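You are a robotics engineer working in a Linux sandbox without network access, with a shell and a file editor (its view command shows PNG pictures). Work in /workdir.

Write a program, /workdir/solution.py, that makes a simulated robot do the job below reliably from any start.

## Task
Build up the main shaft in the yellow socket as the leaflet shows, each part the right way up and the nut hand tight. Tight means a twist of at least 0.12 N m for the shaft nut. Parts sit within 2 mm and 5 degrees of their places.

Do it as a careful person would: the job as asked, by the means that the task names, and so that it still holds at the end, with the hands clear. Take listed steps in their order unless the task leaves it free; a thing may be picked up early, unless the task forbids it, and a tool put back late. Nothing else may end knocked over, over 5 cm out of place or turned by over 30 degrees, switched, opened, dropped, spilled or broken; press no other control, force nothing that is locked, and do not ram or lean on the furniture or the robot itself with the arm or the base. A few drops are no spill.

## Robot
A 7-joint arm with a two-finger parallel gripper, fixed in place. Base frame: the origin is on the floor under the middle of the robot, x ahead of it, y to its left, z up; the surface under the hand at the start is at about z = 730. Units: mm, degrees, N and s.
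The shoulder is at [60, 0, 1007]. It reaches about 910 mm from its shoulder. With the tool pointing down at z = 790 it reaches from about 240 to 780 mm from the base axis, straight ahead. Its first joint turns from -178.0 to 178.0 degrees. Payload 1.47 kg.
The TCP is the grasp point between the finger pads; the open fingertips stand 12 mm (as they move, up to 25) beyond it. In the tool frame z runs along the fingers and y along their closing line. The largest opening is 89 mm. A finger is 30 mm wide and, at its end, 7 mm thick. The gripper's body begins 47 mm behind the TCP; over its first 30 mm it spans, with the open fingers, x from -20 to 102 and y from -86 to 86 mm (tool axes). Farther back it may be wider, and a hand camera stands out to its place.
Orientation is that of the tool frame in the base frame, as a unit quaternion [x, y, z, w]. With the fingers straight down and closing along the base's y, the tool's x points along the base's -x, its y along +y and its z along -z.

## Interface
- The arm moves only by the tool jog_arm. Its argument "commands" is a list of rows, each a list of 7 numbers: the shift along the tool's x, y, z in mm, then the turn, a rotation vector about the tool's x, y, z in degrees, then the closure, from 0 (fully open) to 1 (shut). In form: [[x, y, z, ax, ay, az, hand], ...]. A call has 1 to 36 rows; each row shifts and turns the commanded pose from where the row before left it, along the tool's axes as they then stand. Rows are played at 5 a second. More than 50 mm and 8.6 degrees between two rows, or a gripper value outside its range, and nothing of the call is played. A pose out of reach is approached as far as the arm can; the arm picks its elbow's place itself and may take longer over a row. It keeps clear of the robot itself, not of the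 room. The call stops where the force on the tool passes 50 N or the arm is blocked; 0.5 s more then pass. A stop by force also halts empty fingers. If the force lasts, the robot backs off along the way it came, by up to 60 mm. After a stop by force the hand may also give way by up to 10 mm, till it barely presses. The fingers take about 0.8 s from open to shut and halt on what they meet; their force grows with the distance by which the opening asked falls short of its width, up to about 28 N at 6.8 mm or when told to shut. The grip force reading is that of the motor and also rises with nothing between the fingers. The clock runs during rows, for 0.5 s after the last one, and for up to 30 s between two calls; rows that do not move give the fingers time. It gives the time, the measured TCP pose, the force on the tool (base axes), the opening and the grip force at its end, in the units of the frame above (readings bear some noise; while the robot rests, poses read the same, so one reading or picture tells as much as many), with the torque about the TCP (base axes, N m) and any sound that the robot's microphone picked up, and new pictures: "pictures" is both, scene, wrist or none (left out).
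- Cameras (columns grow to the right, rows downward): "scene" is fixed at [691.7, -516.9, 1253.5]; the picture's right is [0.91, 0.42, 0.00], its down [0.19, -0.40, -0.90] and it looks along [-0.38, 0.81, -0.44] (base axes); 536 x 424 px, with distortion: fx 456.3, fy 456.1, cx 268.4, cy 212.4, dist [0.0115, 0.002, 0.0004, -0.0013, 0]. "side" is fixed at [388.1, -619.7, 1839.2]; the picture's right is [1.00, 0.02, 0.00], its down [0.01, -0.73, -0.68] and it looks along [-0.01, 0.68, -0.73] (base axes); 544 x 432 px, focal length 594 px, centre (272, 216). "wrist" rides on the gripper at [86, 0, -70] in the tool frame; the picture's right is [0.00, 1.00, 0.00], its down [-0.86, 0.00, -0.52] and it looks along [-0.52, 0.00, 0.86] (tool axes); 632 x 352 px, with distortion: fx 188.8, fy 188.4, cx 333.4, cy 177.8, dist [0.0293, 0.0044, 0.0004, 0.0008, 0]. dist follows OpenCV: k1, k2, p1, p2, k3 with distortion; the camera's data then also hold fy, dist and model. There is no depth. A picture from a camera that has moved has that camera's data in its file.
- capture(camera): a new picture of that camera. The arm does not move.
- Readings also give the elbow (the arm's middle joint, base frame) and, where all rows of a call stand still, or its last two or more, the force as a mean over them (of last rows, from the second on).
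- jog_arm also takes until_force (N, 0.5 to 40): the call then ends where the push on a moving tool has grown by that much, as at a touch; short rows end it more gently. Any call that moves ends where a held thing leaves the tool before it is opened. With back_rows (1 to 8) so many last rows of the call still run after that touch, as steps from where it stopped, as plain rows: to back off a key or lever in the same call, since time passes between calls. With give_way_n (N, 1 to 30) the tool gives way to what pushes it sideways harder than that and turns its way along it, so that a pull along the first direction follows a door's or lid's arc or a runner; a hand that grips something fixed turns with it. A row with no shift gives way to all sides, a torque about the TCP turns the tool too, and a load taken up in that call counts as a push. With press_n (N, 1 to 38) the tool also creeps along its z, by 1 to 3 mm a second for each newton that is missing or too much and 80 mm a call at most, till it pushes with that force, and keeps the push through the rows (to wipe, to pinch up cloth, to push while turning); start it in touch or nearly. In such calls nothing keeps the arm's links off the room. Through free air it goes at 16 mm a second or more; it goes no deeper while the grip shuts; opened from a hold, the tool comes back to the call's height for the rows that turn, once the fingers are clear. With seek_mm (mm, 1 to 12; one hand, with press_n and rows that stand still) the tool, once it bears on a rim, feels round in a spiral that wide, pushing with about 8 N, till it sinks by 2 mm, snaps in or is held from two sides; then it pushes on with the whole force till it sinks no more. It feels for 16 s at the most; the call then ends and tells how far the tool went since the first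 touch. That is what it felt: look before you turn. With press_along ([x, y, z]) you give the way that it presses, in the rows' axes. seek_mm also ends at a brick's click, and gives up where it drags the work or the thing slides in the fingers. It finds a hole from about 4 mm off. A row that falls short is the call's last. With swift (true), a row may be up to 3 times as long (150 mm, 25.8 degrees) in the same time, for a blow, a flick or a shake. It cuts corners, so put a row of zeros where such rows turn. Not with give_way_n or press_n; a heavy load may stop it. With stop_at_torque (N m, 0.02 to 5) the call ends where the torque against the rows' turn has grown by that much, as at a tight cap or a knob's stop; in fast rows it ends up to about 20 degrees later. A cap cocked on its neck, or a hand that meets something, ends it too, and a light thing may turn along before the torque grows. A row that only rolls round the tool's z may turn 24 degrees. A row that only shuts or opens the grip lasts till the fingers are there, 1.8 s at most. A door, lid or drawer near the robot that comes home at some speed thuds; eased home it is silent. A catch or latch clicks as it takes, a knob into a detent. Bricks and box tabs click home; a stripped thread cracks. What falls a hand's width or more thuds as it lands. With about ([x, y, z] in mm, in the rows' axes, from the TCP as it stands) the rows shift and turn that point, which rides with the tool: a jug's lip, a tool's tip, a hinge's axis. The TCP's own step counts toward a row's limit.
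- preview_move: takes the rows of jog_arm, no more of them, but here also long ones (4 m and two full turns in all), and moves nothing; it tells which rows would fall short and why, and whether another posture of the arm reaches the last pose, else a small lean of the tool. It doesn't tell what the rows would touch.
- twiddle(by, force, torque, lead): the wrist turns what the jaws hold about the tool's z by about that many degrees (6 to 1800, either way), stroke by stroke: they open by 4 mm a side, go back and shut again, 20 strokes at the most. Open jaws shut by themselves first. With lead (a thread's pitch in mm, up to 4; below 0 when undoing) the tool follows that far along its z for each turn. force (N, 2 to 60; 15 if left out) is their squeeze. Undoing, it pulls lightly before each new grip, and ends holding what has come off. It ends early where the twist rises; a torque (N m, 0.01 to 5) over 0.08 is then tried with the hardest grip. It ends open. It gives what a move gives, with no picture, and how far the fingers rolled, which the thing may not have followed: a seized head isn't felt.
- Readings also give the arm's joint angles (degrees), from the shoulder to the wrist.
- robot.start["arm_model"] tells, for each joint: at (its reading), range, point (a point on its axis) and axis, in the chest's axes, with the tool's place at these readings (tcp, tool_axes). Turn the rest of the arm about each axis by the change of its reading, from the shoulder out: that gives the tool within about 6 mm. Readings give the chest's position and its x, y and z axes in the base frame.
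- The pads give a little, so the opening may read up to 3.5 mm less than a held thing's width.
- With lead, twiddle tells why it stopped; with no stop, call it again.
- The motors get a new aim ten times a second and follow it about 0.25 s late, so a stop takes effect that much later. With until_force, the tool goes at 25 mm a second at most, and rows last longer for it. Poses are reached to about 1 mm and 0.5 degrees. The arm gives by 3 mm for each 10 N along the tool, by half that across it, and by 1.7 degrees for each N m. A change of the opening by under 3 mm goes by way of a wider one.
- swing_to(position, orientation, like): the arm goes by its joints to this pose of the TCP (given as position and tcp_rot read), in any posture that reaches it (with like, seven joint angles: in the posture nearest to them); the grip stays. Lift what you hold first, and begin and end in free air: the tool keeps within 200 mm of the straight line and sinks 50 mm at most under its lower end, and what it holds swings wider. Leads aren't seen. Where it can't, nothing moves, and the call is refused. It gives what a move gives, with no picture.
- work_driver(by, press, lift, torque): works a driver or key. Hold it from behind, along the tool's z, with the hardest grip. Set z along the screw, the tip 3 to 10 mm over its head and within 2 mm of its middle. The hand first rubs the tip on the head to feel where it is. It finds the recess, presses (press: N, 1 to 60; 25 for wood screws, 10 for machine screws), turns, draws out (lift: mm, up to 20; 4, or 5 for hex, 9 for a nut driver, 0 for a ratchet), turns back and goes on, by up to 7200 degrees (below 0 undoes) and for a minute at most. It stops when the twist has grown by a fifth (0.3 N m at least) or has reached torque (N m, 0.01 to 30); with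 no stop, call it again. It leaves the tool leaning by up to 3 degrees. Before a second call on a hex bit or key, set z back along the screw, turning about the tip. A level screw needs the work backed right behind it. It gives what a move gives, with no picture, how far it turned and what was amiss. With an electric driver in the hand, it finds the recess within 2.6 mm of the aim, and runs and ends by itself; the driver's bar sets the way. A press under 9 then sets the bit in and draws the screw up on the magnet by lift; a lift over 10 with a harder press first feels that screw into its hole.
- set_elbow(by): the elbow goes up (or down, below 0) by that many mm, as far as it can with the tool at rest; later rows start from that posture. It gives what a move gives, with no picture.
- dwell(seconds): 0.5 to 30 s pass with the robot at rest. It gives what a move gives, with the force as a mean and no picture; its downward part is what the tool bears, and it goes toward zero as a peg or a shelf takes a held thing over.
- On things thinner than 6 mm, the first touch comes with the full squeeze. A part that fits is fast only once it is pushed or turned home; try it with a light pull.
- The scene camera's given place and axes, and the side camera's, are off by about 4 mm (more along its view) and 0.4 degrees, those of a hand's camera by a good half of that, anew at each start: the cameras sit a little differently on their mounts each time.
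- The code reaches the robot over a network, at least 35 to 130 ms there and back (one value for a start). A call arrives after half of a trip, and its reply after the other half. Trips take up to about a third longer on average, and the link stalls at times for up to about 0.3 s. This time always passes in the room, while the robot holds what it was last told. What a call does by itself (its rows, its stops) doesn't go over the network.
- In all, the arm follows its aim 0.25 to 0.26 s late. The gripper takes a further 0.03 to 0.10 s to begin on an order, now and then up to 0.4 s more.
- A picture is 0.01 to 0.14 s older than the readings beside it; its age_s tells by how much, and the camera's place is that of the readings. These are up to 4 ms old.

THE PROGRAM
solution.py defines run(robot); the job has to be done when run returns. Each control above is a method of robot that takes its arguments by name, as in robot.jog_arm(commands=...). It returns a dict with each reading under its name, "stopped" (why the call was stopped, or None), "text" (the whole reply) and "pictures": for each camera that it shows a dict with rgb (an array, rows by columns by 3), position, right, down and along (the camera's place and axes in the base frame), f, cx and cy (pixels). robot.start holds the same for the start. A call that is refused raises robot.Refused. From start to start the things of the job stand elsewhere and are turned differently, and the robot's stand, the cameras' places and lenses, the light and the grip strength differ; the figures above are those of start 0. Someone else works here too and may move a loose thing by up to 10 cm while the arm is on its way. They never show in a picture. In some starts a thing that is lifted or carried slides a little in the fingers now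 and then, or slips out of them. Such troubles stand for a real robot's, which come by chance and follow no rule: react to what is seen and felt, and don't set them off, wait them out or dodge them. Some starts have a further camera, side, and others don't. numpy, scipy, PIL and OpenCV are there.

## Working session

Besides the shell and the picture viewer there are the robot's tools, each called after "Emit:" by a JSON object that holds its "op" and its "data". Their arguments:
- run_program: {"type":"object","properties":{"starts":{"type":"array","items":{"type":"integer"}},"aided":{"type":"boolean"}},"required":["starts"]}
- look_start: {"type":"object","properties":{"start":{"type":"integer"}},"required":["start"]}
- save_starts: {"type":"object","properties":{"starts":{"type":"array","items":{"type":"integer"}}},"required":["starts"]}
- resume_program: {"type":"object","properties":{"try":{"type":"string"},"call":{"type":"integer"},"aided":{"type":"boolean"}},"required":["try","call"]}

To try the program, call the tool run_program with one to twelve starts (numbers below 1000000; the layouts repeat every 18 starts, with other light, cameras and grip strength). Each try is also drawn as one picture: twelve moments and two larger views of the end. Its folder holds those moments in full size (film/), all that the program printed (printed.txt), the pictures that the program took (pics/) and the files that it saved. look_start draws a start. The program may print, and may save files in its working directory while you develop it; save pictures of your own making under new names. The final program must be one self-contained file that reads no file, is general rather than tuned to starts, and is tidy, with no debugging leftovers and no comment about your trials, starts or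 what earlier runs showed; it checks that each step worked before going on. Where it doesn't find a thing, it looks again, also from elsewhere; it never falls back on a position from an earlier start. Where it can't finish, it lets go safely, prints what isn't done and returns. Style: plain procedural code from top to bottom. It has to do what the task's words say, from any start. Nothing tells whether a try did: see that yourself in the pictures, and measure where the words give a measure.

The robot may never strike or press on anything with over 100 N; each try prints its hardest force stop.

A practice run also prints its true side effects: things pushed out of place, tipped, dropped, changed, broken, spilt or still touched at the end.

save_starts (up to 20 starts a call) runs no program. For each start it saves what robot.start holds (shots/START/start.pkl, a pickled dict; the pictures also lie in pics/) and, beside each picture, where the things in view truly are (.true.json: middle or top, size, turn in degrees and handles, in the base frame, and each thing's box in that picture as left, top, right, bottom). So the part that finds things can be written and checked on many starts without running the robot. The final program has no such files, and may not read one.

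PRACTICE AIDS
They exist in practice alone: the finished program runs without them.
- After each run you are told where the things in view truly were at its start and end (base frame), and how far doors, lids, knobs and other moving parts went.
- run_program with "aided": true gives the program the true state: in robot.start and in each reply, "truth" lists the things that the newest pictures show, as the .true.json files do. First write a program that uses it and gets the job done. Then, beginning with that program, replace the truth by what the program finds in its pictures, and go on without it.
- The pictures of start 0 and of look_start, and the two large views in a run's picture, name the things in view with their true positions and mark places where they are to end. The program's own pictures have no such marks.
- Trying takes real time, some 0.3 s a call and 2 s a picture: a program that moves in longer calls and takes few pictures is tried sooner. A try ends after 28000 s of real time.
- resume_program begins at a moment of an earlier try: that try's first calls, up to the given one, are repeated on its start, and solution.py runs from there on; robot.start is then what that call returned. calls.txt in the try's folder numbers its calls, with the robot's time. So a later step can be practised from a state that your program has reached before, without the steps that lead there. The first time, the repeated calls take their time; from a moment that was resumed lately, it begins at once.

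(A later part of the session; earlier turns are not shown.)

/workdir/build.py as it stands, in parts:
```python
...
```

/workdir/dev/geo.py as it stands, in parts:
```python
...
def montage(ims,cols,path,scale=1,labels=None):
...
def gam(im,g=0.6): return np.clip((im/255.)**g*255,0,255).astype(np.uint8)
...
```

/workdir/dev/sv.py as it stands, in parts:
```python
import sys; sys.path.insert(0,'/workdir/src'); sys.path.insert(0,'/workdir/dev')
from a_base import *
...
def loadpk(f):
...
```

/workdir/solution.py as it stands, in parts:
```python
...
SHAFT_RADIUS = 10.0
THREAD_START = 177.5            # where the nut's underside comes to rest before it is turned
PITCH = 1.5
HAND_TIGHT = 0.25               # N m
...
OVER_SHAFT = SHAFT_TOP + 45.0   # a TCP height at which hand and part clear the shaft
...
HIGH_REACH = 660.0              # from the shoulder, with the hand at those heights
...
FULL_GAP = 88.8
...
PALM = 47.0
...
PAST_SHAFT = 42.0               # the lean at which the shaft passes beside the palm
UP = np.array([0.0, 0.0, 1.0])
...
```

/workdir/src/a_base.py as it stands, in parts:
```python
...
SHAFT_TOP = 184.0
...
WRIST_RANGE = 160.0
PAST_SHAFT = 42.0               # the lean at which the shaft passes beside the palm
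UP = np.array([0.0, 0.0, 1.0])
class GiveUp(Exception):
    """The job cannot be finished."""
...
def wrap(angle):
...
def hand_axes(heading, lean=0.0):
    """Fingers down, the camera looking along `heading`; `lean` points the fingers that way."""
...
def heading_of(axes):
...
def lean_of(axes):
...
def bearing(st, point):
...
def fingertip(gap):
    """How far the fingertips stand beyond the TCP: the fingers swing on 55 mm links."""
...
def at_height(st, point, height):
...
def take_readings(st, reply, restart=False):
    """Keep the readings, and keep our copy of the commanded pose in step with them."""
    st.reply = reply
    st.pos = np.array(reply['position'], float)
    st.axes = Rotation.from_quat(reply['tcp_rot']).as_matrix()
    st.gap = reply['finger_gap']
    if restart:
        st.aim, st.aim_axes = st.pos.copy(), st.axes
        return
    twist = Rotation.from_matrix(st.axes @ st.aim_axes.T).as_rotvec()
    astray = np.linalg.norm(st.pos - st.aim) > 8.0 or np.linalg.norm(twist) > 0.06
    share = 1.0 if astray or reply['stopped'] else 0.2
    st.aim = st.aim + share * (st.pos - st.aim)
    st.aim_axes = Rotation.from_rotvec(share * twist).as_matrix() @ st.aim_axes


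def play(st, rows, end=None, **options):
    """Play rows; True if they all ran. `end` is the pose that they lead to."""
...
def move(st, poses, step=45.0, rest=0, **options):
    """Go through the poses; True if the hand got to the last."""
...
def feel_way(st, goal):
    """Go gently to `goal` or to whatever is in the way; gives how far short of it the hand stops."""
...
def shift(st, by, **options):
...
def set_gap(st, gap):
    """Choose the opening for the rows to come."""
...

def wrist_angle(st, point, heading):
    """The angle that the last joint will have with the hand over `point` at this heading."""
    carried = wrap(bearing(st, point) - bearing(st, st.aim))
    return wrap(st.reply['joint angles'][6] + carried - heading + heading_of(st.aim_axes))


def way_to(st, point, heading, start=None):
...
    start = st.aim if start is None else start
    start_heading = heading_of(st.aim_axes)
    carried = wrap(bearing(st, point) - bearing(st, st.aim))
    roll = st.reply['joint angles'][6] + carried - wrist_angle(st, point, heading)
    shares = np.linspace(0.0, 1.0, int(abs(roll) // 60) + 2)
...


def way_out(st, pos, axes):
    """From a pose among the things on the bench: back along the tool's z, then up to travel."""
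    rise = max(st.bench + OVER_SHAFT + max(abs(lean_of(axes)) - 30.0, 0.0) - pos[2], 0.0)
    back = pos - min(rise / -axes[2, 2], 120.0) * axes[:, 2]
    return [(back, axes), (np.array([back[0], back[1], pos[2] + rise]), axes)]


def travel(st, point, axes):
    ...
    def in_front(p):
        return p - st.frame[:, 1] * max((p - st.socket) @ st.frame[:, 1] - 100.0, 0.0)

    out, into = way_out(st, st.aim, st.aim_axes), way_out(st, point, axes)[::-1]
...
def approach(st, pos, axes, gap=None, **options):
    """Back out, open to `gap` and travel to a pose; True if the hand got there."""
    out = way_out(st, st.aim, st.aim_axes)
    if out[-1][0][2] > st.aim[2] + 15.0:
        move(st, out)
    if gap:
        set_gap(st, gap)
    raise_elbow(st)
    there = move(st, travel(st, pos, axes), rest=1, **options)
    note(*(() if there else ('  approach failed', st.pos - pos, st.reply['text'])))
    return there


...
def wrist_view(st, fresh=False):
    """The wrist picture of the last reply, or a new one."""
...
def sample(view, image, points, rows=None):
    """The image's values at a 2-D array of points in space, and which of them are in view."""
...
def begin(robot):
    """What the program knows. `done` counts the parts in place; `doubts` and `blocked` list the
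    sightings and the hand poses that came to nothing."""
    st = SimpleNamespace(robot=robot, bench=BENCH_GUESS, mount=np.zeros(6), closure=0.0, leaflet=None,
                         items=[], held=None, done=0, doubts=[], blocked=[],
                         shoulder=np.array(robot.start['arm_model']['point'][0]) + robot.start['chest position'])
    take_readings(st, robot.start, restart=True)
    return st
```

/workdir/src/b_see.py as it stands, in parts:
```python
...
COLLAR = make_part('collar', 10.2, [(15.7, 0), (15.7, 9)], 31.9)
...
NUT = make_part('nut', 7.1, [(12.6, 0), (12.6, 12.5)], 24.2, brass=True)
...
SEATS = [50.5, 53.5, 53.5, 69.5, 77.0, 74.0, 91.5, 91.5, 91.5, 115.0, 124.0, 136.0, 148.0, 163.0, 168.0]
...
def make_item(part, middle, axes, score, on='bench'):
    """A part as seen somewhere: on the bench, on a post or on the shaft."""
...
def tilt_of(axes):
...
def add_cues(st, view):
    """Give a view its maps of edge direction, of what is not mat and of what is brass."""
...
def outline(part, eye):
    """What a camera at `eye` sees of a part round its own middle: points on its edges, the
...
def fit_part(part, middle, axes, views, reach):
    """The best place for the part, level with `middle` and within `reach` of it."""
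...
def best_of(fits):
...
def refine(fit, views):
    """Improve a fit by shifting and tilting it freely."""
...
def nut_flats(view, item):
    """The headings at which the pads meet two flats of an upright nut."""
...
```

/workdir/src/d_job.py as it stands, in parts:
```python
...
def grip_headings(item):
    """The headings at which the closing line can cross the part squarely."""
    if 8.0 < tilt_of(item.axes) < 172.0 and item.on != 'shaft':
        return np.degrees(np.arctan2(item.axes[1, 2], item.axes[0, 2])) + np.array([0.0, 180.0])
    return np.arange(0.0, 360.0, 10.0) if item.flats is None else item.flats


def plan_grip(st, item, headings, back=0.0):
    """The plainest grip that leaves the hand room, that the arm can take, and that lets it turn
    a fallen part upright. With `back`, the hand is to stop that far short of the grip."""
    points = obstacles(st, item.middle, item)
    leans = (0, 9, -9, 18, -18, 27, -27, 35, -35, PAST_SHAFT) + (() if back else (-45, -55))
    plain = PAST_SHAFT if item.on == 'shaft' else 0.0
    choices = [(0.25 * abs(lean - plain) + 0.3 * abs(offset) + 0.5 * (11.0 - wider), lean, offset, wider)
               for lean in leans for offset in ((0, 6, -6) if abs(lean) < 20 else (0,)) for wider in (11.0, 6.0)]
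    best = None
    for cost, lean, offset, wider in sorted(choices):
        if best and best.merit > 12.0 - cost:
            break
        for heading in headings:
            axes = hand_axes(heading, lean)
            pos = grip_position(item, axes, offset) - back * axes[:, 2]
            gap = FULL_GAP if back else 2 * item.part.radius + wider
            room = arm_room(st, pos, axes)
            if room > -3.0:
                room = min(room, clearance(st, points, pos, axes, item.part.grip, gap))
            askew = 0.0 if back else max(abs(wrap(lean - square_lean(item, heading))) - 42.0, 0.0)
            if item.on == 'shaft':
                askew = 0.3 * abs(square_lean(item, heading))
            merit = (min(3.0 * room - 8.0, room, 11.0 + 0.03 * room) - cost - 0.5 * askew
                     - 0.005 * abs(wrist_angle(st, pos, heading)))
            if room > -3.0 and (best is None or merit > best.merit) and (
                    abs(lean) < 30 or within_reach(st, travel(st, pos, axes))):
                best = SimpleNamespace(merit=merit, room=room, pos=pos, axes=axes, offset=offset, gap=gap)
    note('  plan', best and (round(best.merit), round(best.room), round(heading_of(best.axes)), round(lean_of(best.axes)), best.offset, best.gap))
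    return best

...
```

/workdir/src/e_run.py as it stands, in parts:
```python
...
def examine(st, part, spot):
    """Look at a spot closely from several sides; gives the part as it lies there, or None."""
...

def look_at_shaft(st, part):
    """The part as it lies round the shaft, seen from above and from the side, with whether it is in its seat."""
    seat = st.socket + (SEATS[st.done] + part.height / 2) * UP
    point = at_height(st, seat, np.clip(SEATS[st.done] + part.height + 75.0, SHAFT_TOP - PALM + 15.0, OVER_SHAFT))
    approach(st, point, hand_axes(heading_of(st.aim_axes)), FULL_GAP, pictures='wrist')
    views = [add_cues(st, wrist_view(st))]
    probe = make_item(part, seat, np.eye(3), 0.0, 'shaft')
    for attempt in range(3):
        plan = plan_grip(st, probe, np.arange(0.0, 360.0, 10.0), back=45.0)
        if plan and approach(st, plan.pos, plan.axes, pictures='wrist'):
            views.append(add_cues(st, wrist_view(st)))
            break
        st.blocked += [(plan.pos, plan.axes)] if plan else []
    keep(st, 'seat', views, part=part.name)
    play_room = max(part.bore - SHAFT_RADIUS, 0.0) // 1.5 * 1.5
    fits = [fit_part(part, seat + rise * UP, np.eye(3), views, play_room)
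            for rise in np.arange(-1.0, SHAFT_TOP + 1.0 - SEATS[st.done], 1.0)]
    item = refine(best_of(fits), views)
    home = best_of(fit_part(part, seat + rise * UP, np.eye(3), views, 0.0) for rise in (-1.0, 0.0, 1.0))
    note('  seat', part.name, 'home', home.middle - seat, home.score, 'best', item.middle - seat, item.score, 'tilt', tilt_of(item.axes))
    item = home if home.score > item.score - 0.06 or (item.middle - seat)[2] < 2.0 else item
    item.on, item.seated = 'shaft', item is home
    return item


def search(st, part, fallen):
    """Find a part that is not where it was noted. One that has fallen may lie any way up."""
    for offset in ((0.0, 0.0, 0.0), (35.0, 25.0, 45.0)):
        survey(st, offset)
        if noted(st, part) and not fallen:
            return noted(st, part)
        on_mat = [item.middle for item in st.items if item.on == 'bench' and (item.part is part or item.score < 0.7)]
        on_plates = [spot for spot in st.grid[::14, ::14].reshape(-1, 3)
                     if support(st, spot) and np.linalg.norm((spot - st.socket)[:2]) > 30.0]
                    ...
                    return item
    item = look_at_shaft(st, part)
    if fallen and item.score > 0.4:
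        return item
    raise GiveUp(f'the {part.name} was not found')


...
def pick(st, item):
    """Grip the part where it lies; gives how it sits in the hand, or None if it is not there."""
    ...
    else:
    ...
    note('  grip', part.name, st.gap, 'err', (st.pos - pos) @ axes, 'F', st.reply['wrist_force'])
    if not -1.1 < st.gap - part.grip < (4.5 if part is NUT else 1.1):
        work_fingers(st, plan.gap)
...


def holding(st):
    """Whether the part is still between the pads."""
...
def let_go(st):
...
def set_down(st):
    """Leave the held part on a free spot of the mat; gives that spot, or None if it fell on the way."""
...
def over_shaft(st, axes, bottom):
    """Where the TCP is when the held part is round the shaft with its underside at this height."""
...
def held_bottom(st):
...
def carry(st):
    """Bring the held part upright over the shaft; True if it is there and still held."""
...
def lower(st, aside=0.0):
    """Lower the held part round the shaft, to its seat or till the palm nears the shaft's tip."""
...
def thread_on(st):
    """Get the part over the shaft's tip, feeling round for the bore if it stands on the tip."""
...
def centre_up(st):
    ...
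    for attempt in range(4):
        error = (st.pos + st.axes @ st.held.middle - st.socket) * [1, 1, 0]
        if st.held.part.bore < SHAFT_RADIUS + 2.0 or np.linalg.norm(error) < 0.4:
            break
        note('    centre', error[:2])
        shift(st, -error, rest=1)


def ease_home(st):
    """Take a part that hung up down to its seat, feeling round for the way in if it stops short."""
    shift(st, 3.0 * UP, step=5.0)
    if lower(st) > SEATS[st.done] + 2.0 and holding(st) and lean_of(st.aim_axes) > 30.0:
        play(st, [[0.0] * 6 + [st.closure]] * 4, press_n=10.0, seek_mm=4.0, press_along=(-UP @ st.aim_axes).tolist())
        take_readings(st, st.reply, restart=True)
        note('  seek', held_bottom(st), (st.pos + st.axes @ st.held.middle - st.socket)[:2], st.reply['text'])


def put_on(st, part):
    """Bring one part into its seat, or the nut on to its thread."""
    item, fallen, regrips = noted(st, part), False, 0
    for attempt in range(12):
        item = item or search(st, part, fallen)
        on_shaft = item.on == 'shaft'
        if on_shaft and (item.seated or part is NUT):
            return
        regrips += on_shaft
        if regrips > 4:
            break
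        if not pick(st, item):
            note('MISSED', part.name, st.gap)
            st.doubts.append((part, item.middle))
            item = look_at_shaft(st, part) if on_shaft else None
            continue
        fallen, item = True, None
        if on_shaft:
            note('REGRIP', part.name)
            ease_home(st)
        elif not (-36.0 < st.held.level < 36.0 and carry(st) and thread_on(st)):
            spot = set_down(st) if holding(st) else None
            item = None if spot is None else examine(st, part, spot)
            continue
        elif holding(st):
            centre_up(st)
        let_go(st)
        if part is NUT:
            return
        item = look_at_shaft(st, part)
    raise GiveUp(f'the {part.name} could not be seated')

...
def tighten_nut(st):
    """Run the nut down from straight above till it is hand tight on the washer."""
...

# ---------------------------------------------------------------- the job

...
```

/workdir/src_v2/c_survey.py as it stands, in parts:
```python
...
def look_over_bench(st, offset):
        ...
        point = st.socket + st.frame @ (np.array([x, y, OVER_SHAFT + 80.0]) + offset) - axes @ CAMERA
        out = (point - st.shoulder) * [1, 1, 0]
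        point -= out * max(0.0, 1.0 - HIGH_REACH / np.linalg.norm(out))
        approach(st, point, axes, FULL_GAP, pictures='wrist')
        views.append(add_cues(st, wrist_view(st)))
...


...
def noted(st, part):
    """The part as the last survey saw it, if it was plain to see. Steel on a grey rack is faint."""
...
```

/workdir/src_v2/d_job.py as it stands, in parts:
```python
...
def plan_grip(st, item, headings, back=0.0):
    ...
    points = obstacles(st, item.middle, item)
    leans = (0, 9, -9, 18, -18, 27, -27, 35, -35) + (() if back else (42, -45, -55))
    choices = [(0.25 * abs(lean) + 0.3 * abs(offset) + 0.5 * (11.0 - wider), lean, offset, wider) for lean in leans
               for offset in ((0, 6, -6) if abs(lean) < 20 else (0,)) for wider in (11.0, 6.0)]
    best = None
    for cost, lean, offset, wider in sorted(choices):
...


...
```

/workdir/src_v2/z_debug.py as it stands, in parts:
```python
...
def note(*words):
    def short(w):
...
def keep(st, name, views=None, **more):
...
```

```bash
cd /workdir && cat > /tmp/e3.py <<'E'
import sys
sys.path.insert(0,'/workdir/dev'); from ed import *
cut('a','def wrist_angle(','def way_out(','''def wrist_angle(st, point, heading):
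    """The angle that the last joint will have with the hand upright over `point` at this heading."""
    return wrap(st.wrist_zero + bearing(st, point) - heading)


def way_to(st, point, heading, start=None):
    """Upright poses that lead straight to `point`, rolling the way round that the last joint allows."""
    start = st.aim if start is None else start
    start_heading = heading_of(st.aim_axes)
    carried = wrap(bearing(st, point) - bearing(st, start))
    roll = wrist_angle(st, start, start_heading) + carried - wrist_angle(st, point, heading)
    shares = np.linspace(0.0, 1.0, int(abs(roll) // 60) + 2)
    return [(start + s * (point - start), hand_axes(start_heading + s * roll)) for s in shares]


def in_high_reach(st, point):
    out = (point - st.shoulder) * [1, 1, 0]
    return point - out * max(0.0, 1.0 - HIGH_REACH / np.linalg.norm(out))


''')
sub('a','''        return p - st.frame[:, 1] * max((p - st.socket) @ st.frame[:, 1] - 100.0, 0.0)
''','''        return in_high_reach(st, p - st.frame[:, 1] * max((p - st.socket) @ st.frame[:, 1] - 100.0, 0.0))
''')
sub('a','''    st.gap = reply['finger_gap']
''','''    st.gap = reply['finger_gap']
    if abs(lean_of(st.axes)) < 5.0:
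        st.wrist_zero = reply['joint angles'][6] - bearing(st, st.pos) + heading_of(st.axes)
''')
sub('a','closure=0.0, leaflet=None,','closure=0.0, wrist_zero=180.0,\n                         leaflet=None,')
sub('a','''leaflet=None,
                         items=[]''','''leaflet=None, items=[]''')
sub('a','''    note(*(() if there''','''    note('    joints', st.reply['joint angles'], 'bearing', round(bearing(st, st.pos)), 'heading', round(heading_of(axes)), 'lean', round(lean_of(axes)), 'zero', round(wrap(st.wrist_zero)))
    note(*(() if there''')
sub('c','''        out = (point - st.shoulder) * [1, 1, 0]
        point -= out * max(0.0, 1.0 - HIGH_REACH / np.linalg.norm(out))
        approach(st, point, axes,''','''        approach(st, in_high_reach(st, point), axes,''')
sub('e','(4.5 if part is NUT else 1.1)',"(4.5 if part is NUT or item.on == 'shaft' else 1.1)")
sub('e','item.score - 0.06 or (item.middle - seat)[2] < 2.0','item.score - 0.1 or (item.middle - seat)[2] < 2.0')
sub('e','''    shift(st, 3.0 * UP, step=5.0)
    if lower''','''    shift(st, 6.0 * UP, step=3.0, rest=2)
    note('  lifted', st.gap, st.reply['wrist_force'], st.reply['moment'])
    if holding(st) and lower''')
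sub('e','''+ 2.0 and holding(st) and lean_of''','''+ 2.0 and holding(st) and lean_of''')
E
python3 /tmp/e3.py && cat > dev/x5.py <<'E'
_centre_up = centre_up
def centre_up(st):
    _centre_up(st)
    if st.held.part.bore > SHAFT_RADIUS + 2.0:
        a = st.reply['clock'] * 7.0
        shift(st, 2.0 * np.array([np.cos(a), np.sin(a), 0.0]), rest=1)
ORDER = ORDER[:]
_put_on = put_on
def put_on(st, part):
    if part is COLLAR: raise GiveUp('experiment ends')
    _put_on(st, part)
E
python3 build.py dev/x5.py
```

```text
1271 lines
```

Emit:
{"op": "run_program", "data": {"starts": [23,24,25]}}

```text
start 23: the program ran to its end; ended at 515 s after 323 calls; force stops 0; side effects: none; picture: runs/024_start23/film.png
truly, at the start (base frame, mm): 
truly, at the end (base frame, mm): bronze thrust washer middle [466.0, 253.0, 782.0], turned -39.0 degrees; needle bearing middle [465.0, 253.0, 796.0], turned -152.0 degrees; large dog gear middle [465.0, 253.0, 795.0], turned 66.0 degrees; brass synchro ring middle [465.0, 252.0, 803.0], turned -49.0 degrees; synchro hub middle [466.0, 253.0, 814.0], turned -173.0 degrees; shift sleeve middle [465.0, 253.0, 814.0], turned -101.0 degrees; brass synchro ring middle [466.0, 253.0, 825.0], turned -46.0 degrees; needle bearing middle [465.0, 253.0, 833.0], turned -114.0 degrees; small dog gear middle [466.0, 253.0, 833.0], turned -60.0 degrees; black distance collar middle [550.0, 195.0, 735.0], turned -36.0 degrees; large plain gear middle [601.0, 16.0, 736.0], turned 175.0 degrees; small plain gear middle [593.0, 128.0, 736.0], turned -176.0 degrees; small taper bearing middle [516.0, 87.0, 737.0], turned 150.0 degrees; steel washer middle [607.0, 218.0, 746.0], turned -45.0 degrees; shaft nut middle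 [712.0, 80.0, 736.0], turned 72.0 degrees; main shaft middle [465.0, 253.0, 826.0], turned -45.0 degrees
REGRIP ring, teeth down
REGRIP small dog gear
Stopped: experiment ends. Not done: collar; large gear; small gear; taper bearing; steel washer; nut
END 514.6

start 24: the program ran to its end; ended at 547 s after 386 calls; force stops 0; side effects: none; picture: runs/024_start24/film.png
truly, at the start (base frame, mm): 
truly, at the end (base frame, mm): bronze thrust washer middle [458.0, -50.0, 782.0], turned -94.0 degrees; needle bearing middle [458.0, -50.0, 796.0], turned -163.0 degrees; large dog gear middle [458.0, -50.0, 795.0], turned -170.0 degrees; brass synchro ring middle [458.0, -50.0, 803.0], turned -87.0 degrees; synchro hub middle [458.0, -50.0, 814.0], turned 18.0 degrees; shift sleeve middle [458.0, -50.0, 814.0], turned 77.0 degrees; brass synchro ring middle [458.0, -50.0, 825.0], turned -88.0 degrees; needle bearing middle [458.0, -50.0, 833.0], turned 113.0 degrees; small dog gear middle [458.0, -50.0, 833.0], turned -120.0 degrees; black distance collar middle [425.0, 95.0, 735.0], turned 85.0 degrees; large plain gear middle [398.0, -247.0, 736.0], turned -164.0 degrees; small plain gear middle [436.0, -364.0, 736.0], turned 86.0 degrees; small taper bearing middle [323.0, -399.0, 737.0], turned -5.0 degrees; steel washer middle [533.0, -175.0, 746.0], turned -90.0 degrees; shaft nut middle [572.0, -329.0, 736.0], turned 51.0 degrees; main shaft middle [458.0, -50.0, 826.0], turned -90.0 degrees
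REGRIP ring, teeth down
REGRIP small dog gear
REGRIP small dog gear
Stopped: experiment ends. Not done: collar; large gear; small gear; taper bearing; steel washer; nut
END 547.5

start 25: the program ran to its end; ended at 665 s after 403 calls; force stops 0; side effects: none; picture: runs/024_start25/film.png
truly, at the start (base frame, mm): 
truly, at the end (base frame, mm): bronze thrust washer middle [360.0, 359.0, 782.0], turned -41.0 degrees; needle bearing middle [360.0, 359.0, 796.0], turned 78.0 degrees; large dog gear middle [360.0, 359.0, 795.0], turned 84.0 degrees; brass synchro ring middle [360.0, 359.0, 803.0], turned -52.0 degrees; synchro hub middle [360.0, 359.0, 814.0], turned -169.0 degrees; shift sleeve middle [360.0, 359.0, 814.0], turned -160.0 degrees; brass synchro ring middle [359.0, 359.0, 825.0], turned -41.0 degrees; needle bearing middle [359.0, 359.0, 833.0], turned -5.0 degrees; small dog gear middle [359.0, 359.0, 833.0], turned -12.0 degrees; black distance collar middle [536.0, 79.0, 735.0], turned -105.0 degrees; large plain gear middle [516.0, 252.0, 736.0], turned -81.0 degrees; small plain gear middle [316.0, 219.0, 736.0], turned -16.0 degrees; small taper bearing middle [644.0, 163.0, 737.0], turned 152.0 degrees; steel washer middle [501.0, 324.0, 746.0], turned -45.0 degrees; shaft nut middle [578.0, 137.0, 736.0], turned 140.0 degrees; main shaft middle [359.0, 359.0, 826.0], turned -45.0 degrees
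REGRIP ring, teeth down
REGRIP ring, teeth down
REGRIP sleeve
REGRIP sleeve
  descent [0.25, -0.62, -2.68] clock: 512.0 / wrist_force: [-0.3, 0.2, 1.0] / moment: [0.02, -0.03, -0.03] / f
REGRIP small dog gear
Stopped: experiment ends. Not done: collar; large gear; small gear; taper bearing; steel washer; nut
END 664.9
```

```bash
cd /workdir && for s in 23 24 25; do echo == $s; grep "  seat\|  seek\|REGRIP\|failed\|lifted\|descent\|lower" runs/024_start$s/log.txt | grep -v "lower.*bottom 1[12]" | sed 's/ \/ joint angles: [^/]*//' | cut -c1-420 | grep -v "bronze\|needle"; done; grep -h "joints.*lean 42" runs/024_start2*/log.txt | cut -c12- | awk 'NR%3==0' | head -30
```

```text
== 23
  seat large dog gear home [-1.0, 1.3, 0.0] 0.55 best [-2.5, 3.9, -1.25] 0.6 tilt 2.0
  seat ring, teeth down home [-0.35, 1.3, 1.0] 0.53 best [0.9, 3.25, 4.75] 0.77 tilt 14.54
REGRIP ring, teeth down
  lifted 48.0 [0.7, 0.1, -0.2] [-0.03, 0.0, 0.0]
  lower ring, teeth down bottom 74.25 goal 66.5 e [0.46, 0.09] 48.0
  seek 73.69 [0.09, -2.05] clock: 255.3 / wrist_force: [3.8, 12.9, 6.5] / moment: [0.27, -0.05, -0.09] / finger_gap: 48.1/ the tool went since the first touch: [-0.9, -2.6, -0.3]
  seat ring, teeth down home [-0.65, -0.35, 0.0] 0.64 best [-0.9, -0.1, 0.0] 0.7 tilt 7.2
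  seat hub home [-0.7, 0.85, 0.0] 0.84 best [-0.2, 0.6, 0.25] 0.86 tilt 2.0
  seat sleeve home [-0.65, -0.35, 0.0] 0.86 best [-0.65, -0.35, 0.0] 0.86 tilt 0.0
  seat ring, teeth up home [-0.2, 1.0, 0.0] 0.75 best [-1.45, 0.25, -1.5] 0.77 tilt 2.0
  seat small dog gear home [-1.3, 1.3, -1.0] 0.28 best [0.75, -0.3, 9.0] 0.55 tilt 8.94
REGRIP small dog gear
  lifted 51.0 [-0.1, -0.3, -1.5] [-0.02, -0.02, -0.01]
  lower small dog gear bottom 100.5 goal 88.5 e [0.14, -0.37] 51.0
  seek 91.44 [1.42, -3.27] clock: 494.5 / wrist_force: [0.5, 3.2, 5.3] / moment: [0.1, -0.03, -0.01] / finger_gap: 50.6/ the tool went since the first touch: [0.8, -3.1, 0.0]
  seat small dog gear home [1.0, -1.3, 0.0] 0.49 best [0.5, -2.85, 1.0] 0.53 tilt 4.47
== 24
  seat large dog gear home [-1.3, 0.0, 1.0] 0.52 best [-2.85, 1.5, 0.5] 0.56 tilt 0.0
  seat ring, teeth down home [1.3, 1.3, -1.0] 0.5 best [5.25, 0.5, 6.0] 0.78 tilt 18.42
REGRIP ring, teeth down
  lifted 48.5 [-3.4, 1.3, -1.9] [0.01, 0.09, 0.03]
  lower ring, teeth down bottom 77.09 goal 66.5 e [0.52, -0.31] 48.5
  seek 77.35 [0.08, -1.82] clock: 264.6 / wrist_force: [2.1, 9.1, 8.2] / moment: [0.32, 0.07, -0.07] / finger_gap: 48.5/ the tool went since the first touch: [-1.2, -1.5, 0.1]
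  seat ring, teeth down home [-0.3, 1.15, 0.0] 0.66 best [-0.3, 1.15, 1.0] 0.7 tilt 7.21
  seat hub home [-0.15, -1.0, 1.0] 0.72 best [-0.15, -0.65, 2.0] 0.75 tilt 0.0
  seat sleeve home [-0.2, -1.3, 1.0] 0.76 best [-0.15, -1.65, 1.0] 0.77 tilt 0.0
  seat ring, teeth up home [1.3, -1.15, 1.0] 0.76 best [4.0, -2.1, 2.75] 0.86 tilt 7.21
  seat small dog gear home [-0.65, 1.0, 0.0] 0.33 best [-3.0, -0.5, 14.0] 0.51 tilt 8.24
REGRIP small dog gear
  lifted 51.3 [0.0, -0.5, -2.0] [0.03, 0.01, -0.03]
  lower small dog gear bottom 106.21 goal 88.5 e [-0.58, 0.32] 51.3
  seek 105.66 [-4.62, -0.8] clock: 492.8 / wrist_force: [0.3, 0.1, -1.3] / moment: [0.0, 0.0, -0.01] / finger_gap: 51.3/ the tool went since the first touch: [-5.2, -1.1, 0.0] / stopped in row 4: it sank and bears again, or is held from two sides; the commanded pose is now the measured one
  seat small dog gear home [-1.3, 0.0, 0.0] 0.3 best [-0.6, -2.6, 14.75] 0.5 tilt 8.24
REGRIP small dog gear
  lifted 51.0 [-0.3, -0.1, -1.4] [-0.02, 0.0, -0.03]
  lower small dog gear bottom 106.84 goal 88.5 e [-0.66, -1.0] 51.0
  seek 94.24 [-1.09, -1.25] clock: 531.1 / wrist_force: [-0.2, -1.3, 0.9] / moment: [0.01, 0.0, -0.02] / finger_gap: 51.0/ the tool went since the first touch: [-0.6, -0.5, -12.7] / stopped in row 4: it sank and bears again, or is held from two sides; the commanded pose is now the measured one
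  seat small dog gear home [-0.5, -0.5, -1.0] 0.47 best [-0.5, -0.5, -0.25] 0.49 tilt 2.0
== 25
  seat large dog gear home [-0.5, 0.65, 1.0] 0.58 best [-2.5, 1.25, -0.5] 0.6 tilt 2.0
  seat ring, teeth down home [1.15, 1.3, -1.0] 0.55 best [3.1, 4.8, 6.0] 0.79 tilt 19.66
REGRIP ring, teeth down
  lifted 47.8 [-0.9, -5.0, -2.2] [-0.12, -0.02, -0.01]
  lower ring, teeth down bottom 80.0 goal 66.5 e [0.41, 1.1] 47.8
  seek 76.87 [1.67, 1.88] clock: 252.2 / wrist_force: [-7.0, -11.8, 10.9] / moment: [-0.22, 0.24, 0.11] / finger_gap: 47.8/ the tool went since the first touch: [1.6, 0.4, -2.7]
  seat ring, teeth down home [-1.3, 1.3, 1.0] 0.57 best [-0.15, 2.0, 5.5] 0.79 tilt 7.2
REGRIP ring, teeth down
  lifted 47.7 [0.0, 0.2, -0.2] [0.0, 0.0, -0.02]
  lower ring, teeth down bottom 75.11 goal 66.5 e [0.64, 0.81] 47.7
  seek 73.03 [0.79, -2.14] clock: 305.8 / wrist_force: [-3.0, 2.3, 9.5] / moment: [0.12, 0.12, 0.03] / finger_gap: 47.7/ the tool went since the first touch: [0.2, -3.0, -1.9]
  seat ring, teeth down home [-0.2, 0.5, -1.0] 0.64 best [-0.7, 1.5, 0.0] 0.66 tilt 2.0
  seat hub home [0.0, 0.0, 1.0] 0.85 best [0.0, 0.0, 1.0] 0.85 tilt 0.0
  seat sleeve home [0.65, -1.3, 0.0] 0.5 best [4.0, 2.95, 11.5] 0.82 tilt 18.42
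REGRIP sleeve
  lifted 58.3 [0.7, 0.7, -0.4] [0.01, -0.02, -0.02]
  lower sleeve bottom 81.88 goal 71.0 e [2.43, 0.6] 56.5
  seek 81.5 [2.25, -2.05] clock: 435.0 / wrist_force: [5.4, 11.7, 2.6] / moment: [0.19, -0.09, -0.07] / finger_gap: 56.5/ the tool went since the first touch: [-0.1, -3.3, -0.1]
  seat sleeve home [1.3, 0.8, -1.0] 0.49 best [2.4, 0.35, 12.25] 0.93 tilt 17.06
REGRIP sleeve
  lifted 58.5 [1.0, 1.2, -2.0] [0.03, -0.05, 0.0]
  lower sleeve bottom 77.94 goal 71.0 e [0.05, -0.14] 56.5
  seek 78.09 [2.34, -1.67] clock: 484.9 / wrist_force: [-3.9, -0.5, 10.2] / moment: [-0.03, 0.18, 0.03] / finger_gap: 56.5/ the tool went since the first touch: [2.1, -1.9, -0.1]
  seat sleeve home [-0.5, 0.5, 0.0] 0.81 best [-0.75, 0.5, -0.25] 0.82 tilt 0.0
  descent [0.25, -0.62, -2.68] clock: 512.0 / wrist_force: [-0.3, 0.2, 1.0] / moment: [0.02, -0.03, -0.03] / finger_gap: 60.0
  seat ring, teeth up home [-0.7, 0.35, 1.0] 0.78 best [-1.2, 1.35, 1.5] 0.83 tilt 7.21
  seat small dog gear home [1.0, -0.85, 0.0] 0.37 best [-0.5, 0.75, 14.0] 0.63 tilt 8.94
REGRIP small dog gear
  lifted 51.0 [0.7, -0.3, -1.6] [0.02, 0.01, -0.01]
  lower small dog gear bottom 104.09 goal 88.5 e [0.11, 1.02] 51.0
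  seek 91.63 [-1.32, 2.47] clock: 646.8 / wrist_force: [1.7, -0.8, 1.7] / moment: [0.0, -0.03, 0.0] / finger_gap: 50.8/ the tool went since the first touch: [-1.8, 1.1, -9.5] / stopped in row 4: it sank and bears again, or is held from two sides; the commanded pose is now the measured one
  seat small dog gear home [-1.15, 0.35, -1.0] 0.51 best [-0.9, -0.15, -1.0] 0.53 tilt 2.0
[30.2, 37.8, -19.7, 90.2, 37.9, 90.8, 28.2] bearing 29 heading 150 lean 42 zero 179
[26.7, 36.0, -15.2, 90.4, 34.8, 90.5, 30.4] bearing 28 heading 150 lean 42 zero 180
[30.6, 35.6, -20.9, 87.2, 37.3, 95.5, 30.7] bearing 28 heading 150 lean 42 zero 179
[19.9, 16.3, -13.8, 109.6, 42.3, 79.1, 48.4] bearing 25 heading 120 lean 42 zero 180
[-16.9, 32.5, -1.6, 94.9, 15.1, 92.7, 16.7] bearing -10 heading 140 lean 42 zero 180
[-15.4, 2.3, -20.5, 134.5, 45.8, 66.3, 46.2] bearing -15 heading 70 lean 42 zero -180
[-14.0, 28.4, -8.4, 99.0, 21.8, 92.0, 20.1] bearing -10 heading 130 lean 42 zero -178
[-10.3, 28.2, -13.1, 96.6, 23.0, 95.2, 19.8] bearing -10 heading 130 lean 42 zero -178
[-10.2, 3.7, -26.8, 124.8, 39.3, 78.1, 45.2] bearing -16 heading 80 lean 42 zero -178
[43.1, 35.6, -12.5, 91.5, 32.9, 89.4, 29.6] bearing 46 heading 170 lean 42 zero 180
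[34.4, 30.9, -6.5, 92.5, 33.1, 88.6, 37.5] bearing 44 heading 160 lean 42 zero -180
[62.7, 34.7, 5.4, 91.6, -29.8, 88.8, -31.9] bearing 54 heading -70 lean 42 zero -180
[39.8, 34.0, -8.5, 91.4, 30.5, 90.3, 31.7] bearing 46 heading 170 lean 42 zero -180
[62.1, 32.5, 6.9, 90.2, -29.9, 92.1, -32.9] bearing 54 heading -70 lean 42 zero -180
[56.2, 29.5, 20.0, 88.8, -37.1, 96.8, -36.9] bearing 57 heading -60 lean 42 zero -180
```

```bash
cd /workdir/dev && cat > t22.py <<'E'
from sv import *
from b_see import *
ims=[];lab=[]
for f in sys.argv[1:]:
    st=loadpk(f); v=st.views[-1]; part=ORDER[st.done]; zc=SEATS[st.done]+part.height/2
    zhi=zc+25; zlo=zc-25
    d=st.socket-v.pos; d[2]=0; d/=np.linalg.norm(d); e=np.array([d[1],-d[0],0])
    s=5.5
    U,Z=np.meshgrid(np.arange(-36,36,1/s),np.arange(zhi,zlo,-1/s))
    im,_=sample(v,v.rgb,st.socket+U[...,None]*e+Z[...,None]*UP)
    im=np.ascontiguousarray(gam(im,0.6))
    mid=st.socket+zc*UP
    ed=outline(part,v.pos-mid)[0]+mid
    # central projection onto the plane
    t=((st.socket-v.pos)@d)/((ed-v.pos)@d); P=v.pos+(ed-v.pos)*t[:,None]-st.socket
    for p in P:
        x=int((p@e+36)*s); y=int((zhi-p[2])*s)
        cv2.circle(im,(x,y),1,(255,0,0),-1)
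    ims.append(im); lab.append(st.part[:12])
montage(ims,3,'/workdir/pics/a.png',labels=lab)
E
python3 t22.py $(ls ../runs/023_start2/*seat.pkl | sed -n '2,4p;6,9p;11p;12p;14,16p')
```

```text
(no output)
```

View /workdir/pics/a.png

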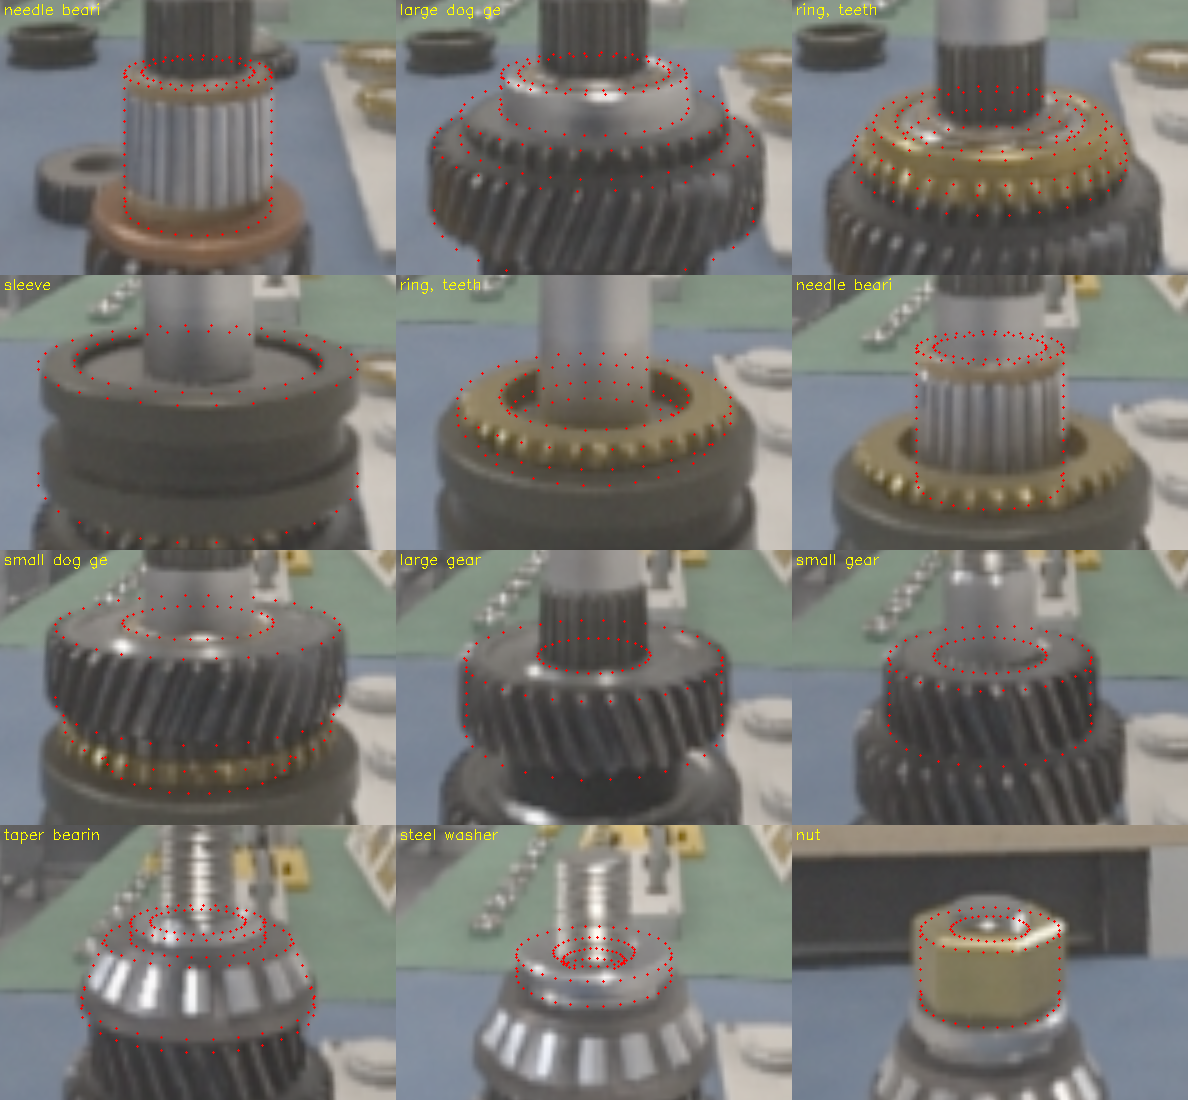

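```bash
cd /workdir/dev && cat > t23.py <<'E'
from sv import *
from b_see import *
from multiprocessing import Pool
def ev(st,k,views):
    part=ORDER[k]; seat=st.socket+(SEATS[k]+part.height/2)*UP
    play_room = max(part.bore - SHAFT_RADIUS, 0.0) // 1.5 * 1.5
    fits = [fit_part(part, seat + rise * UP, np.eye(3), views, play_room) for rise in np.arange(-1.0, SHAFT_TOP + 1.0 - SEATS[k], 1.0)]
    item = refine(best_of(fits), views)
    home = best_of(fit_part(part, seat + rise * UP, np.eye(3), views, 0.0) for rise in (-1.0, 0.0, 1.0))
    return home.score,item.score,(item.middle-seat)[2]
def one(f):
    st=loadpk(f); views=[add_cues(st,v) for v in st.views]
    a=ev(st,st.done,views)
    b=ev(st,st.done+1,views) if st.done<14 and a[2]<2.5 else None
    return st.done,a,b
if __name__=='__main__':
    R=Pool(8).map(one,sorted(sum([glob.glob(f'../runs/{p}*/*seat.pkl') for p in sys.argv[1:]],[])))
    for k in range(15):
        pres=[r[1] for r in R if r[0]==k]; ab=[r[2] for r in R if r[0]==k-1 and r[2]]
        print(ORDER[k].name[:14].ljust(15),'present',' '.join('%.2f'%p[1] for p in sorted(pres,key=lambda p:p[1])[:6]),' | absent',' '.join('%.2f/%.2f(%d)'%p for p in sorted(ab,key=lambda p:-p[1])[:5]))
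E
nproc; time python3 t23.py 023 024
```

```text
2
bronze washer   present 0.75 0.76 0.78 0.80 0.81 0.85  | absent 
needle bearing  present 0.61 0.62 0.65 0.67 0.69 0.70  | absent 0.24/0.56(-1) 0.37/0.53(-1) 0.28/0.50(0) 0.36/0.49(72) 0.22/0.48(1)
large dog gear  present 0.55 0.56 0.58 0.60 0.60 0.60  | absent 0.17/0.43(3) 0.25/0.30(-2) 0.18/0.27(-1) 0.16/0.25(1) 0.18/0.25(0)
ring, teeth do  present 0.63 0.63 0.66 0.68 0.70 0.70  | absent 0.35/0.47(2) 0.39/0.45(-3) 0.39/0.43(-1) 0.36/0.43(-3) 0.37/0.41(0)
hub             present 0.72 0.75 0.76 0.81 0.85 0.86  | absent 0.46/0.62(-1) 0.43/0.60(-3) 0.43/0.57(0) 0.38/0.51(0) 0.39/0.50(-1)
sleeve          present 0.71 0.77 0.77 0.81 0.82 0.82  | absent 0.37/0.47(-4) 0.31/0.44(31) 0.37/0.44(-2) 0.34/0.41(-3) 0.32/0.41(-3)
ring, teeth up  present 0.77 0.80 0.83 0.83 0.86  | absent 0.37/0.56(-2) 0.40/0.55(-2) 0.35/0.52(-4) 0.37/0.51(-3) 0.35/0.50(0)
needle bearing  present 0.49 0.52 0.53 0.53 0.56  | absent 0.11/0.43(34) 0.19/0.40(11) 0.05/0.39(11) 0.07/0.35(34)
small dog gear  present 0.49 0.50 0.51 0.52 0.53 0.53  | absent 0.44/0.58(-1) 0.44/0.56(-1) 0.41/0.55(-3) 0.42/0.53(-4) 0.43/0.52(-3)
collar          present 0.77 0.79  | absent 0.39/0.51(1) 0.30/0.51(2) 0.29/0.48(0) 0.30/0.48(0) 0.30/0.45(2)
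large gear      present 0.66 0.72  | absent 0.13/0.24(14) 0.13/0.23(1)
small gear      present 0.48 0.56  | absent 0.40/0.51(2) 0.38/0.49(0)
taper bearing   present 0.58  | absent 0.25/0.33(1)
steel washer    present 0.68  | absent 0.26/0.46(-3)
nut             present 0.89  | absent 0.11/0.36(0)
real	2m29.026s
user	4m41.369s
sys	0m2.439s
```

```bash
cd /workdir/dev && cat > t24.py <<'E'
from sv import *
from b_see import *
def home(st,k,views):
    part=ORDER[k]; seat=st.socket+(SEATS[k]+part.height/2)*UP
    return best_of(fit_part(part, seat + rise * UP, np.eye(3), views, 0.0) for rise in (-1.0, 0.0, 1.0)).score
out={k:[] for k in range(15)}
for d in sorted(sum([glob.glob(f'../runs/{p}*') for p in sys.argv[1:]],[])):
    last={}
    for f in sorted(glob.glob(d+'/*seat.pkl')):
        st=loadpk(f); views=[add_cues(st,v) for v in st.views]; k=st.done
        last[k]=home(st,k,views)
        if k: out[k].append(home(st,k-1,views)/last[k-1])
for k in range(1,15): print(ORDER[k].name.ljust(18),' '.join('%.2f'%x for x in sorted(out[k])[::-1][:10]))
E
python3 t24.py 023 024
```

```text
needle bearing     0.92 0.87 0.87 0.85 0.85 0.76
large dog gear     0.75 0.67 0.67 0.62 0.56 0.48
ring, teeth down   1.05 1.04 1.02 1.01 0.98 0.98 0.96 0.96 0.96 0.95
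hub                0.71 0.62 0.61 0.60 0.59 0.56
sleeve             0.92 0.92 0.92 0.82 0.80 0.69 0.59 0.59 0.56 0.54
ring, teeth up     0.91 0.86 0.85 0.84 0.83
needle bearing     0.99 0.98 0.96 0.94 0.87
small dog gear     1.09 0.87 0.82 0.73 0.61 0.55 0.53 0.33 0.23 0.16
collar             0.89 0.70
large gear         0.42 0.35
small gear         0.77 0.74
taper bearing      0.74
steel washer       1.27
nut                1.06
```

```bash
cd /workdir && cat > /tmp/e4.py <<'E'
import sys
sys.path.insert(0,'/workdir/dev'); from ed import *
cut('e','def look_at_shaft(','def search(','''def seat_of(st, part):
    return st.socket + (SEATS[st.done] + part.height / 2) * UP


def shaft_front(st, view):
    """The shades up the front of the shaft in a view from the side."""
    across = np.cross(UP, view.pos - st.socket)
    points = (st.socket + np.arange(SEATS[st.done] - 15.0, SHAFT_TOP)[:, None, None] * UP
              + np.arange(-6.0, 7.0)[:, None] * across / np.linalg.norm(across))
    return cv2.GaussianBlur(np.log(sample(view, view.rgb, points)[0] + 15.0), (0, 0), 1.0)


def look_before(st, part):
    """Choose a pose that sees the part's seat from the side, and note how the shaft looks from there."""
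    probe = make_item(part, seat_of(st, part), np.eye(3), 0.0, 'shaft')
    for attempt in range(4):
        plan = plan_grip(st, probe, np.arange(0.0, 360.0, 10.0), back=45.0)
        if plan is None:
            break
        if approach(st, plan.pos, plan.axes, FULL_GAP, pictures='wrist'):
            st.side, st.before = plan, shaft_front(st, wrist_view(st))
            return
        st.blocked.append((plan.pos, plan.axes))
    raise GiveUp('the shaft cannot be seen from the side')


def look_at_shaft(st, part, leniency=0.07):
    """The part as it lies round the shaft, with whether it is in its seat; None if it is not there."""
    seat = seat_of(st, part)
    point = at_height(st, seat, np.clip(SEATS[st.done] + part.height + 75.0, SHAFT_TOP - PALM + 15.0, OVER_SHAFT))
    views = []
    for pos, axes in ((point, hand_axes(heading_of(st.side.axes))), (st.side.pos, st.side.axes)):
        approach(st, pos, axes, FULL_GAP, pictures='wrist')
        views.append(add_cues(st, wrist_view(st)))
    change = shaft_front(st, views[1]) - st.before
    change = ndimage.uniform_filter1d(abs(change - np.median(change)).mean((1, 2)), 5).max()
    keep(st, 'seat', views, part=part.name, before=st.before)
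    note('  change', part.name, change)
    if change < 0.0:
        return None
    play_room = max(part.bore - SHAFT_RADIUS, 0.0) // 1.5 * 1.5
    item = refine(best_of(fit_part(part, seat + rise * UP, np.eye(3), views, play_room)
                          for rise in np.arange(-1.0, SHAFT_TOP + 1.0 - SEATS[st.done])), views)
    home = best_of(fit_part(part, seat + rise * UP, np.eye(3), views, 0.0) for rise in (-1.0, 0.0, 1.0))
    note('  seat', part.name, 'home', home.middle - seat, home.score, 'best', item.middle - seat, item.score, 'tilt', tilt_of(item.axes))
    item = home if home.score > item.score - leniency or (item.middle - seat)[2] < 2.0 else item
    item.on, item.seated = 'shaft', item is home
    if part is NUT:
        item.flats = nut_flats(views[0], item)
    return item


''')
sub('e','''    item = look_at_shaft(st, part)
    if fallen and item.score > 0.4:
        return item
''','')
cut('e','def ease_home(','# ---------------------------------------------------------------- the job','''def ease_home(st):
    """Lift a part that hung up till it is free, set it upright and take it down to its seat,
    feeling round for the way in if it stops short."""
    held = st.held
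    tilt = np.radians(tilt_of(st.axes @ held.axes))
    shift(st, (4.0 + held.part.radius * np.sin(tilt)) * UP, step=3.0, rest=2)
    note('  lifted', st.gap, st.reply['wrist_force'], st.reply['moment'], 'level', held.level)
    axes = hand_axes(heading_of(st.aim_axes), np.clip(held.level, 35.0, 50.0))
    move(st, [(over_shaft(st, axes, held_bottom(st)), axes)], step=3.0)
    if not holding(st) or lower(st) < SEATS[st.done] + 5.5 or not holding(st):
        return
    stopped_at = st.pos
    play(st, [[0.0] * 6 + [st.closure]] * 4, press_n=10.0, seek_mm=4.0, press_along=(-UP @ axes).tolist())
    take_readings(st, st.reply, restart=True)
    note('  seek', held_bottom(st), (st.pos + st.axes @ st.held.middle - st.socket)[:2], st.reply['text'])
    if st.pos[2] > stopped_at[2] - 2.0:
        move(st, [(stopped_at + UP, axes)], step=2.0, rest=1)


def put_on(st, part, item):
    """Take one part to the shaft and down it; gives the part as it lies afterwards, if that is known."""
    if not pick(st, item):
        note('MISSED', part.name, st.gap)
        st.doubts.append((part, item.middle))
        return look_at_shaft(st, part) if item.on == 'shaft' else None
    st.handled = True
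    if item.on == 'shaft':
        note('REGRIP', part.name)
        st.regrips += 1
        ease_home(st)
    elif -36.0 < st.held.level < 36.0 and carry(st) and thread_on(st):
        centre_up(st)
    elif holding(st):
        spot = set_down(st)
        return None if spot is None else examine(st, part, spot)
    let_go(st)
    return look_at_shaft(st, part)


def twiddle(st, by):
    reply = st.robot.twiddle(by=by, force=20, torque=HAND_TIGHT, lead=np.copysign(PITCH, by))
    take_readings(st, reply, restart=True)
    set_gap(st, st.gap)
    note('  twiddle', st.pos - st.socket, reply['text'])
    return reply


def run_nut_down(st, nut, undo_first):
    """Turn the nut from straight above; True if it got hand tight."""
    bottom = min(nut.middle[2] - st.bench - NUT.height / 2, THREAD_START)
    point = at_height(st, st.socket, bottom + 2.0 + fingertip(NUT.grip))
    heading = min(nut.flats, key=lambda heading: abs(wrist_angle(st, point, heading)))
    approach(st, point + 16.0 * UP, hand_axes(heading), 2 * NUT.radius + 14.0)
    feel_way(st, point)
    if undo_first:
        twiddle(st, -400)
    return any('torque asked' in twiddle(st, 1000)['text'] for _ in range(4))


def fit(st, part):
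    """See one part into its seat, and the nut tight there."""
    look_before(st, part)
    item, tight = noted(st, part), False
    st.handled, st.regrips = False, 0
    for attempt in range(14):
        item = item or search(st, part)
        if item.on == 'shaft' and item.seated and (tight or part is not NUT):
            return
        if item.on == 'shaft' and part is NUT:
            tight = run_nut_down(st, item, undo_first=tight)
            item = look_at_shaft(st, part)
        else:
            item = put_on(st, part, item)
    raise GiveUp(f'the {part.name} could not be seated')


''')
sub('e','''            put_on(st, part)
            if part is NUT:
                tighten_nut(st)
''','''            install(st, part)
''')
sub('e','def fit(st, part):','def install(st, part):')
sub('e','def search(st, part, fallen):','def search(st, part):')
sub('e','if noted(st, part) and not fallen:','if noted(st, part) and not st.handled:')
sub('e','One that has fallen may lie any way up.','Once it has been handled, it may lie any way up.')
sub('e','def look_at_shaft(st, part, leniency=0.07):','def look_at_shaft(st, part):')
sub('e','''    item = home if home.score > item.score - leniency or''','''    item = home if home.score > item.score - 0.07 - 0.02 * st.regrips or''')
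sub('e','''        error = (st.pos + st.axes @ st.held.middle - st.socket) * [1, 1, 0]
        if st.held.part.bore < SHAFT_RADIUS + 2.0 or np.linalg.norm(error) < 0.4:
            break
''','''        if not holding(st) or st.held.part.bore < SHAFT_RADIUS + 2.0:
            break
        error = (st.pos + st.axes @ st.held.middle - st.socket) * [1, 1, 0]
        if np.linalg.norm(error) < 0.4:
            break
''')
sub('d','''    leans = (0, 9, -9, 18, -18, 27, -27, 35, -35, PAST_SHAFT) + (() if back else (-45, -55))
    plain = PAST_SHAFT if item.on == 'shaft' else 0.0
    choices = [(0.25 * abs(lean - plain) +''','''    leans = (0, 9, -9, 18, -18, 27, -27, 35, -35) + (() if back else (42, -45, -55))
    if item.on == 'shaft':
        leans = PAST_SHAFT
    choices = [(0.25 * abs(lean - leans[0]) +''')
sub('a','PAST_SHAFT = 42.0               # the lean at which','PAST_SHAFT = (42, 35)           # leans at which')
sub('d','askew = 0.3 * abs(square_lean','askew = 0.8 * abs(square_lean')
sub('d',"""    if 8.0 < tilt_of(item.axes) < 172.0 and item.on != 'shaft':""","""    if 8.0 < tilt_of(item.axes) < 172.0 and item.on != 'shaft':""")
sub('a','    take_readings(st, robot.start, restart=True)\n','    take_readings(st, robot.start, restart=True)\n')
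E
python3 /tmp/e4.py && cat > dev/x6.py <<'E'
_centre_up = centre_up
def centre_up(st):
    _centre_up(st)
    if holding(st) and st.held.part.bore > SHAFT_RADIUS + 2.0:
        a = st.reply['clock'] * 7.0
        shift(st, 2.0 * np.array([np.cos(a), np.sin(a), 0.0]), rest=1)
_look_before = look_before
def look_before(st, part):
    _look_before(st, part)
    st.regrips = 0
    approach(st, at_height(st, st.socket + [-100, 30, 0], 230), hand_axes(heading_of(st.aim_axes) + 50), FULL_GAP)
    approach(st, st.side.pos, st.side.axes, FULL_GAP, pictures='wrist')
    change = shaft_front(st, wrist_view(st)) - st.before
    note('  nochange', part.name, ndimage.uniform_filter1d(abs(change - np.median(change)).mean((1, 2)), 5).max())
E
python3 build.py dev/x6.py
```

```text
1307 lines
```

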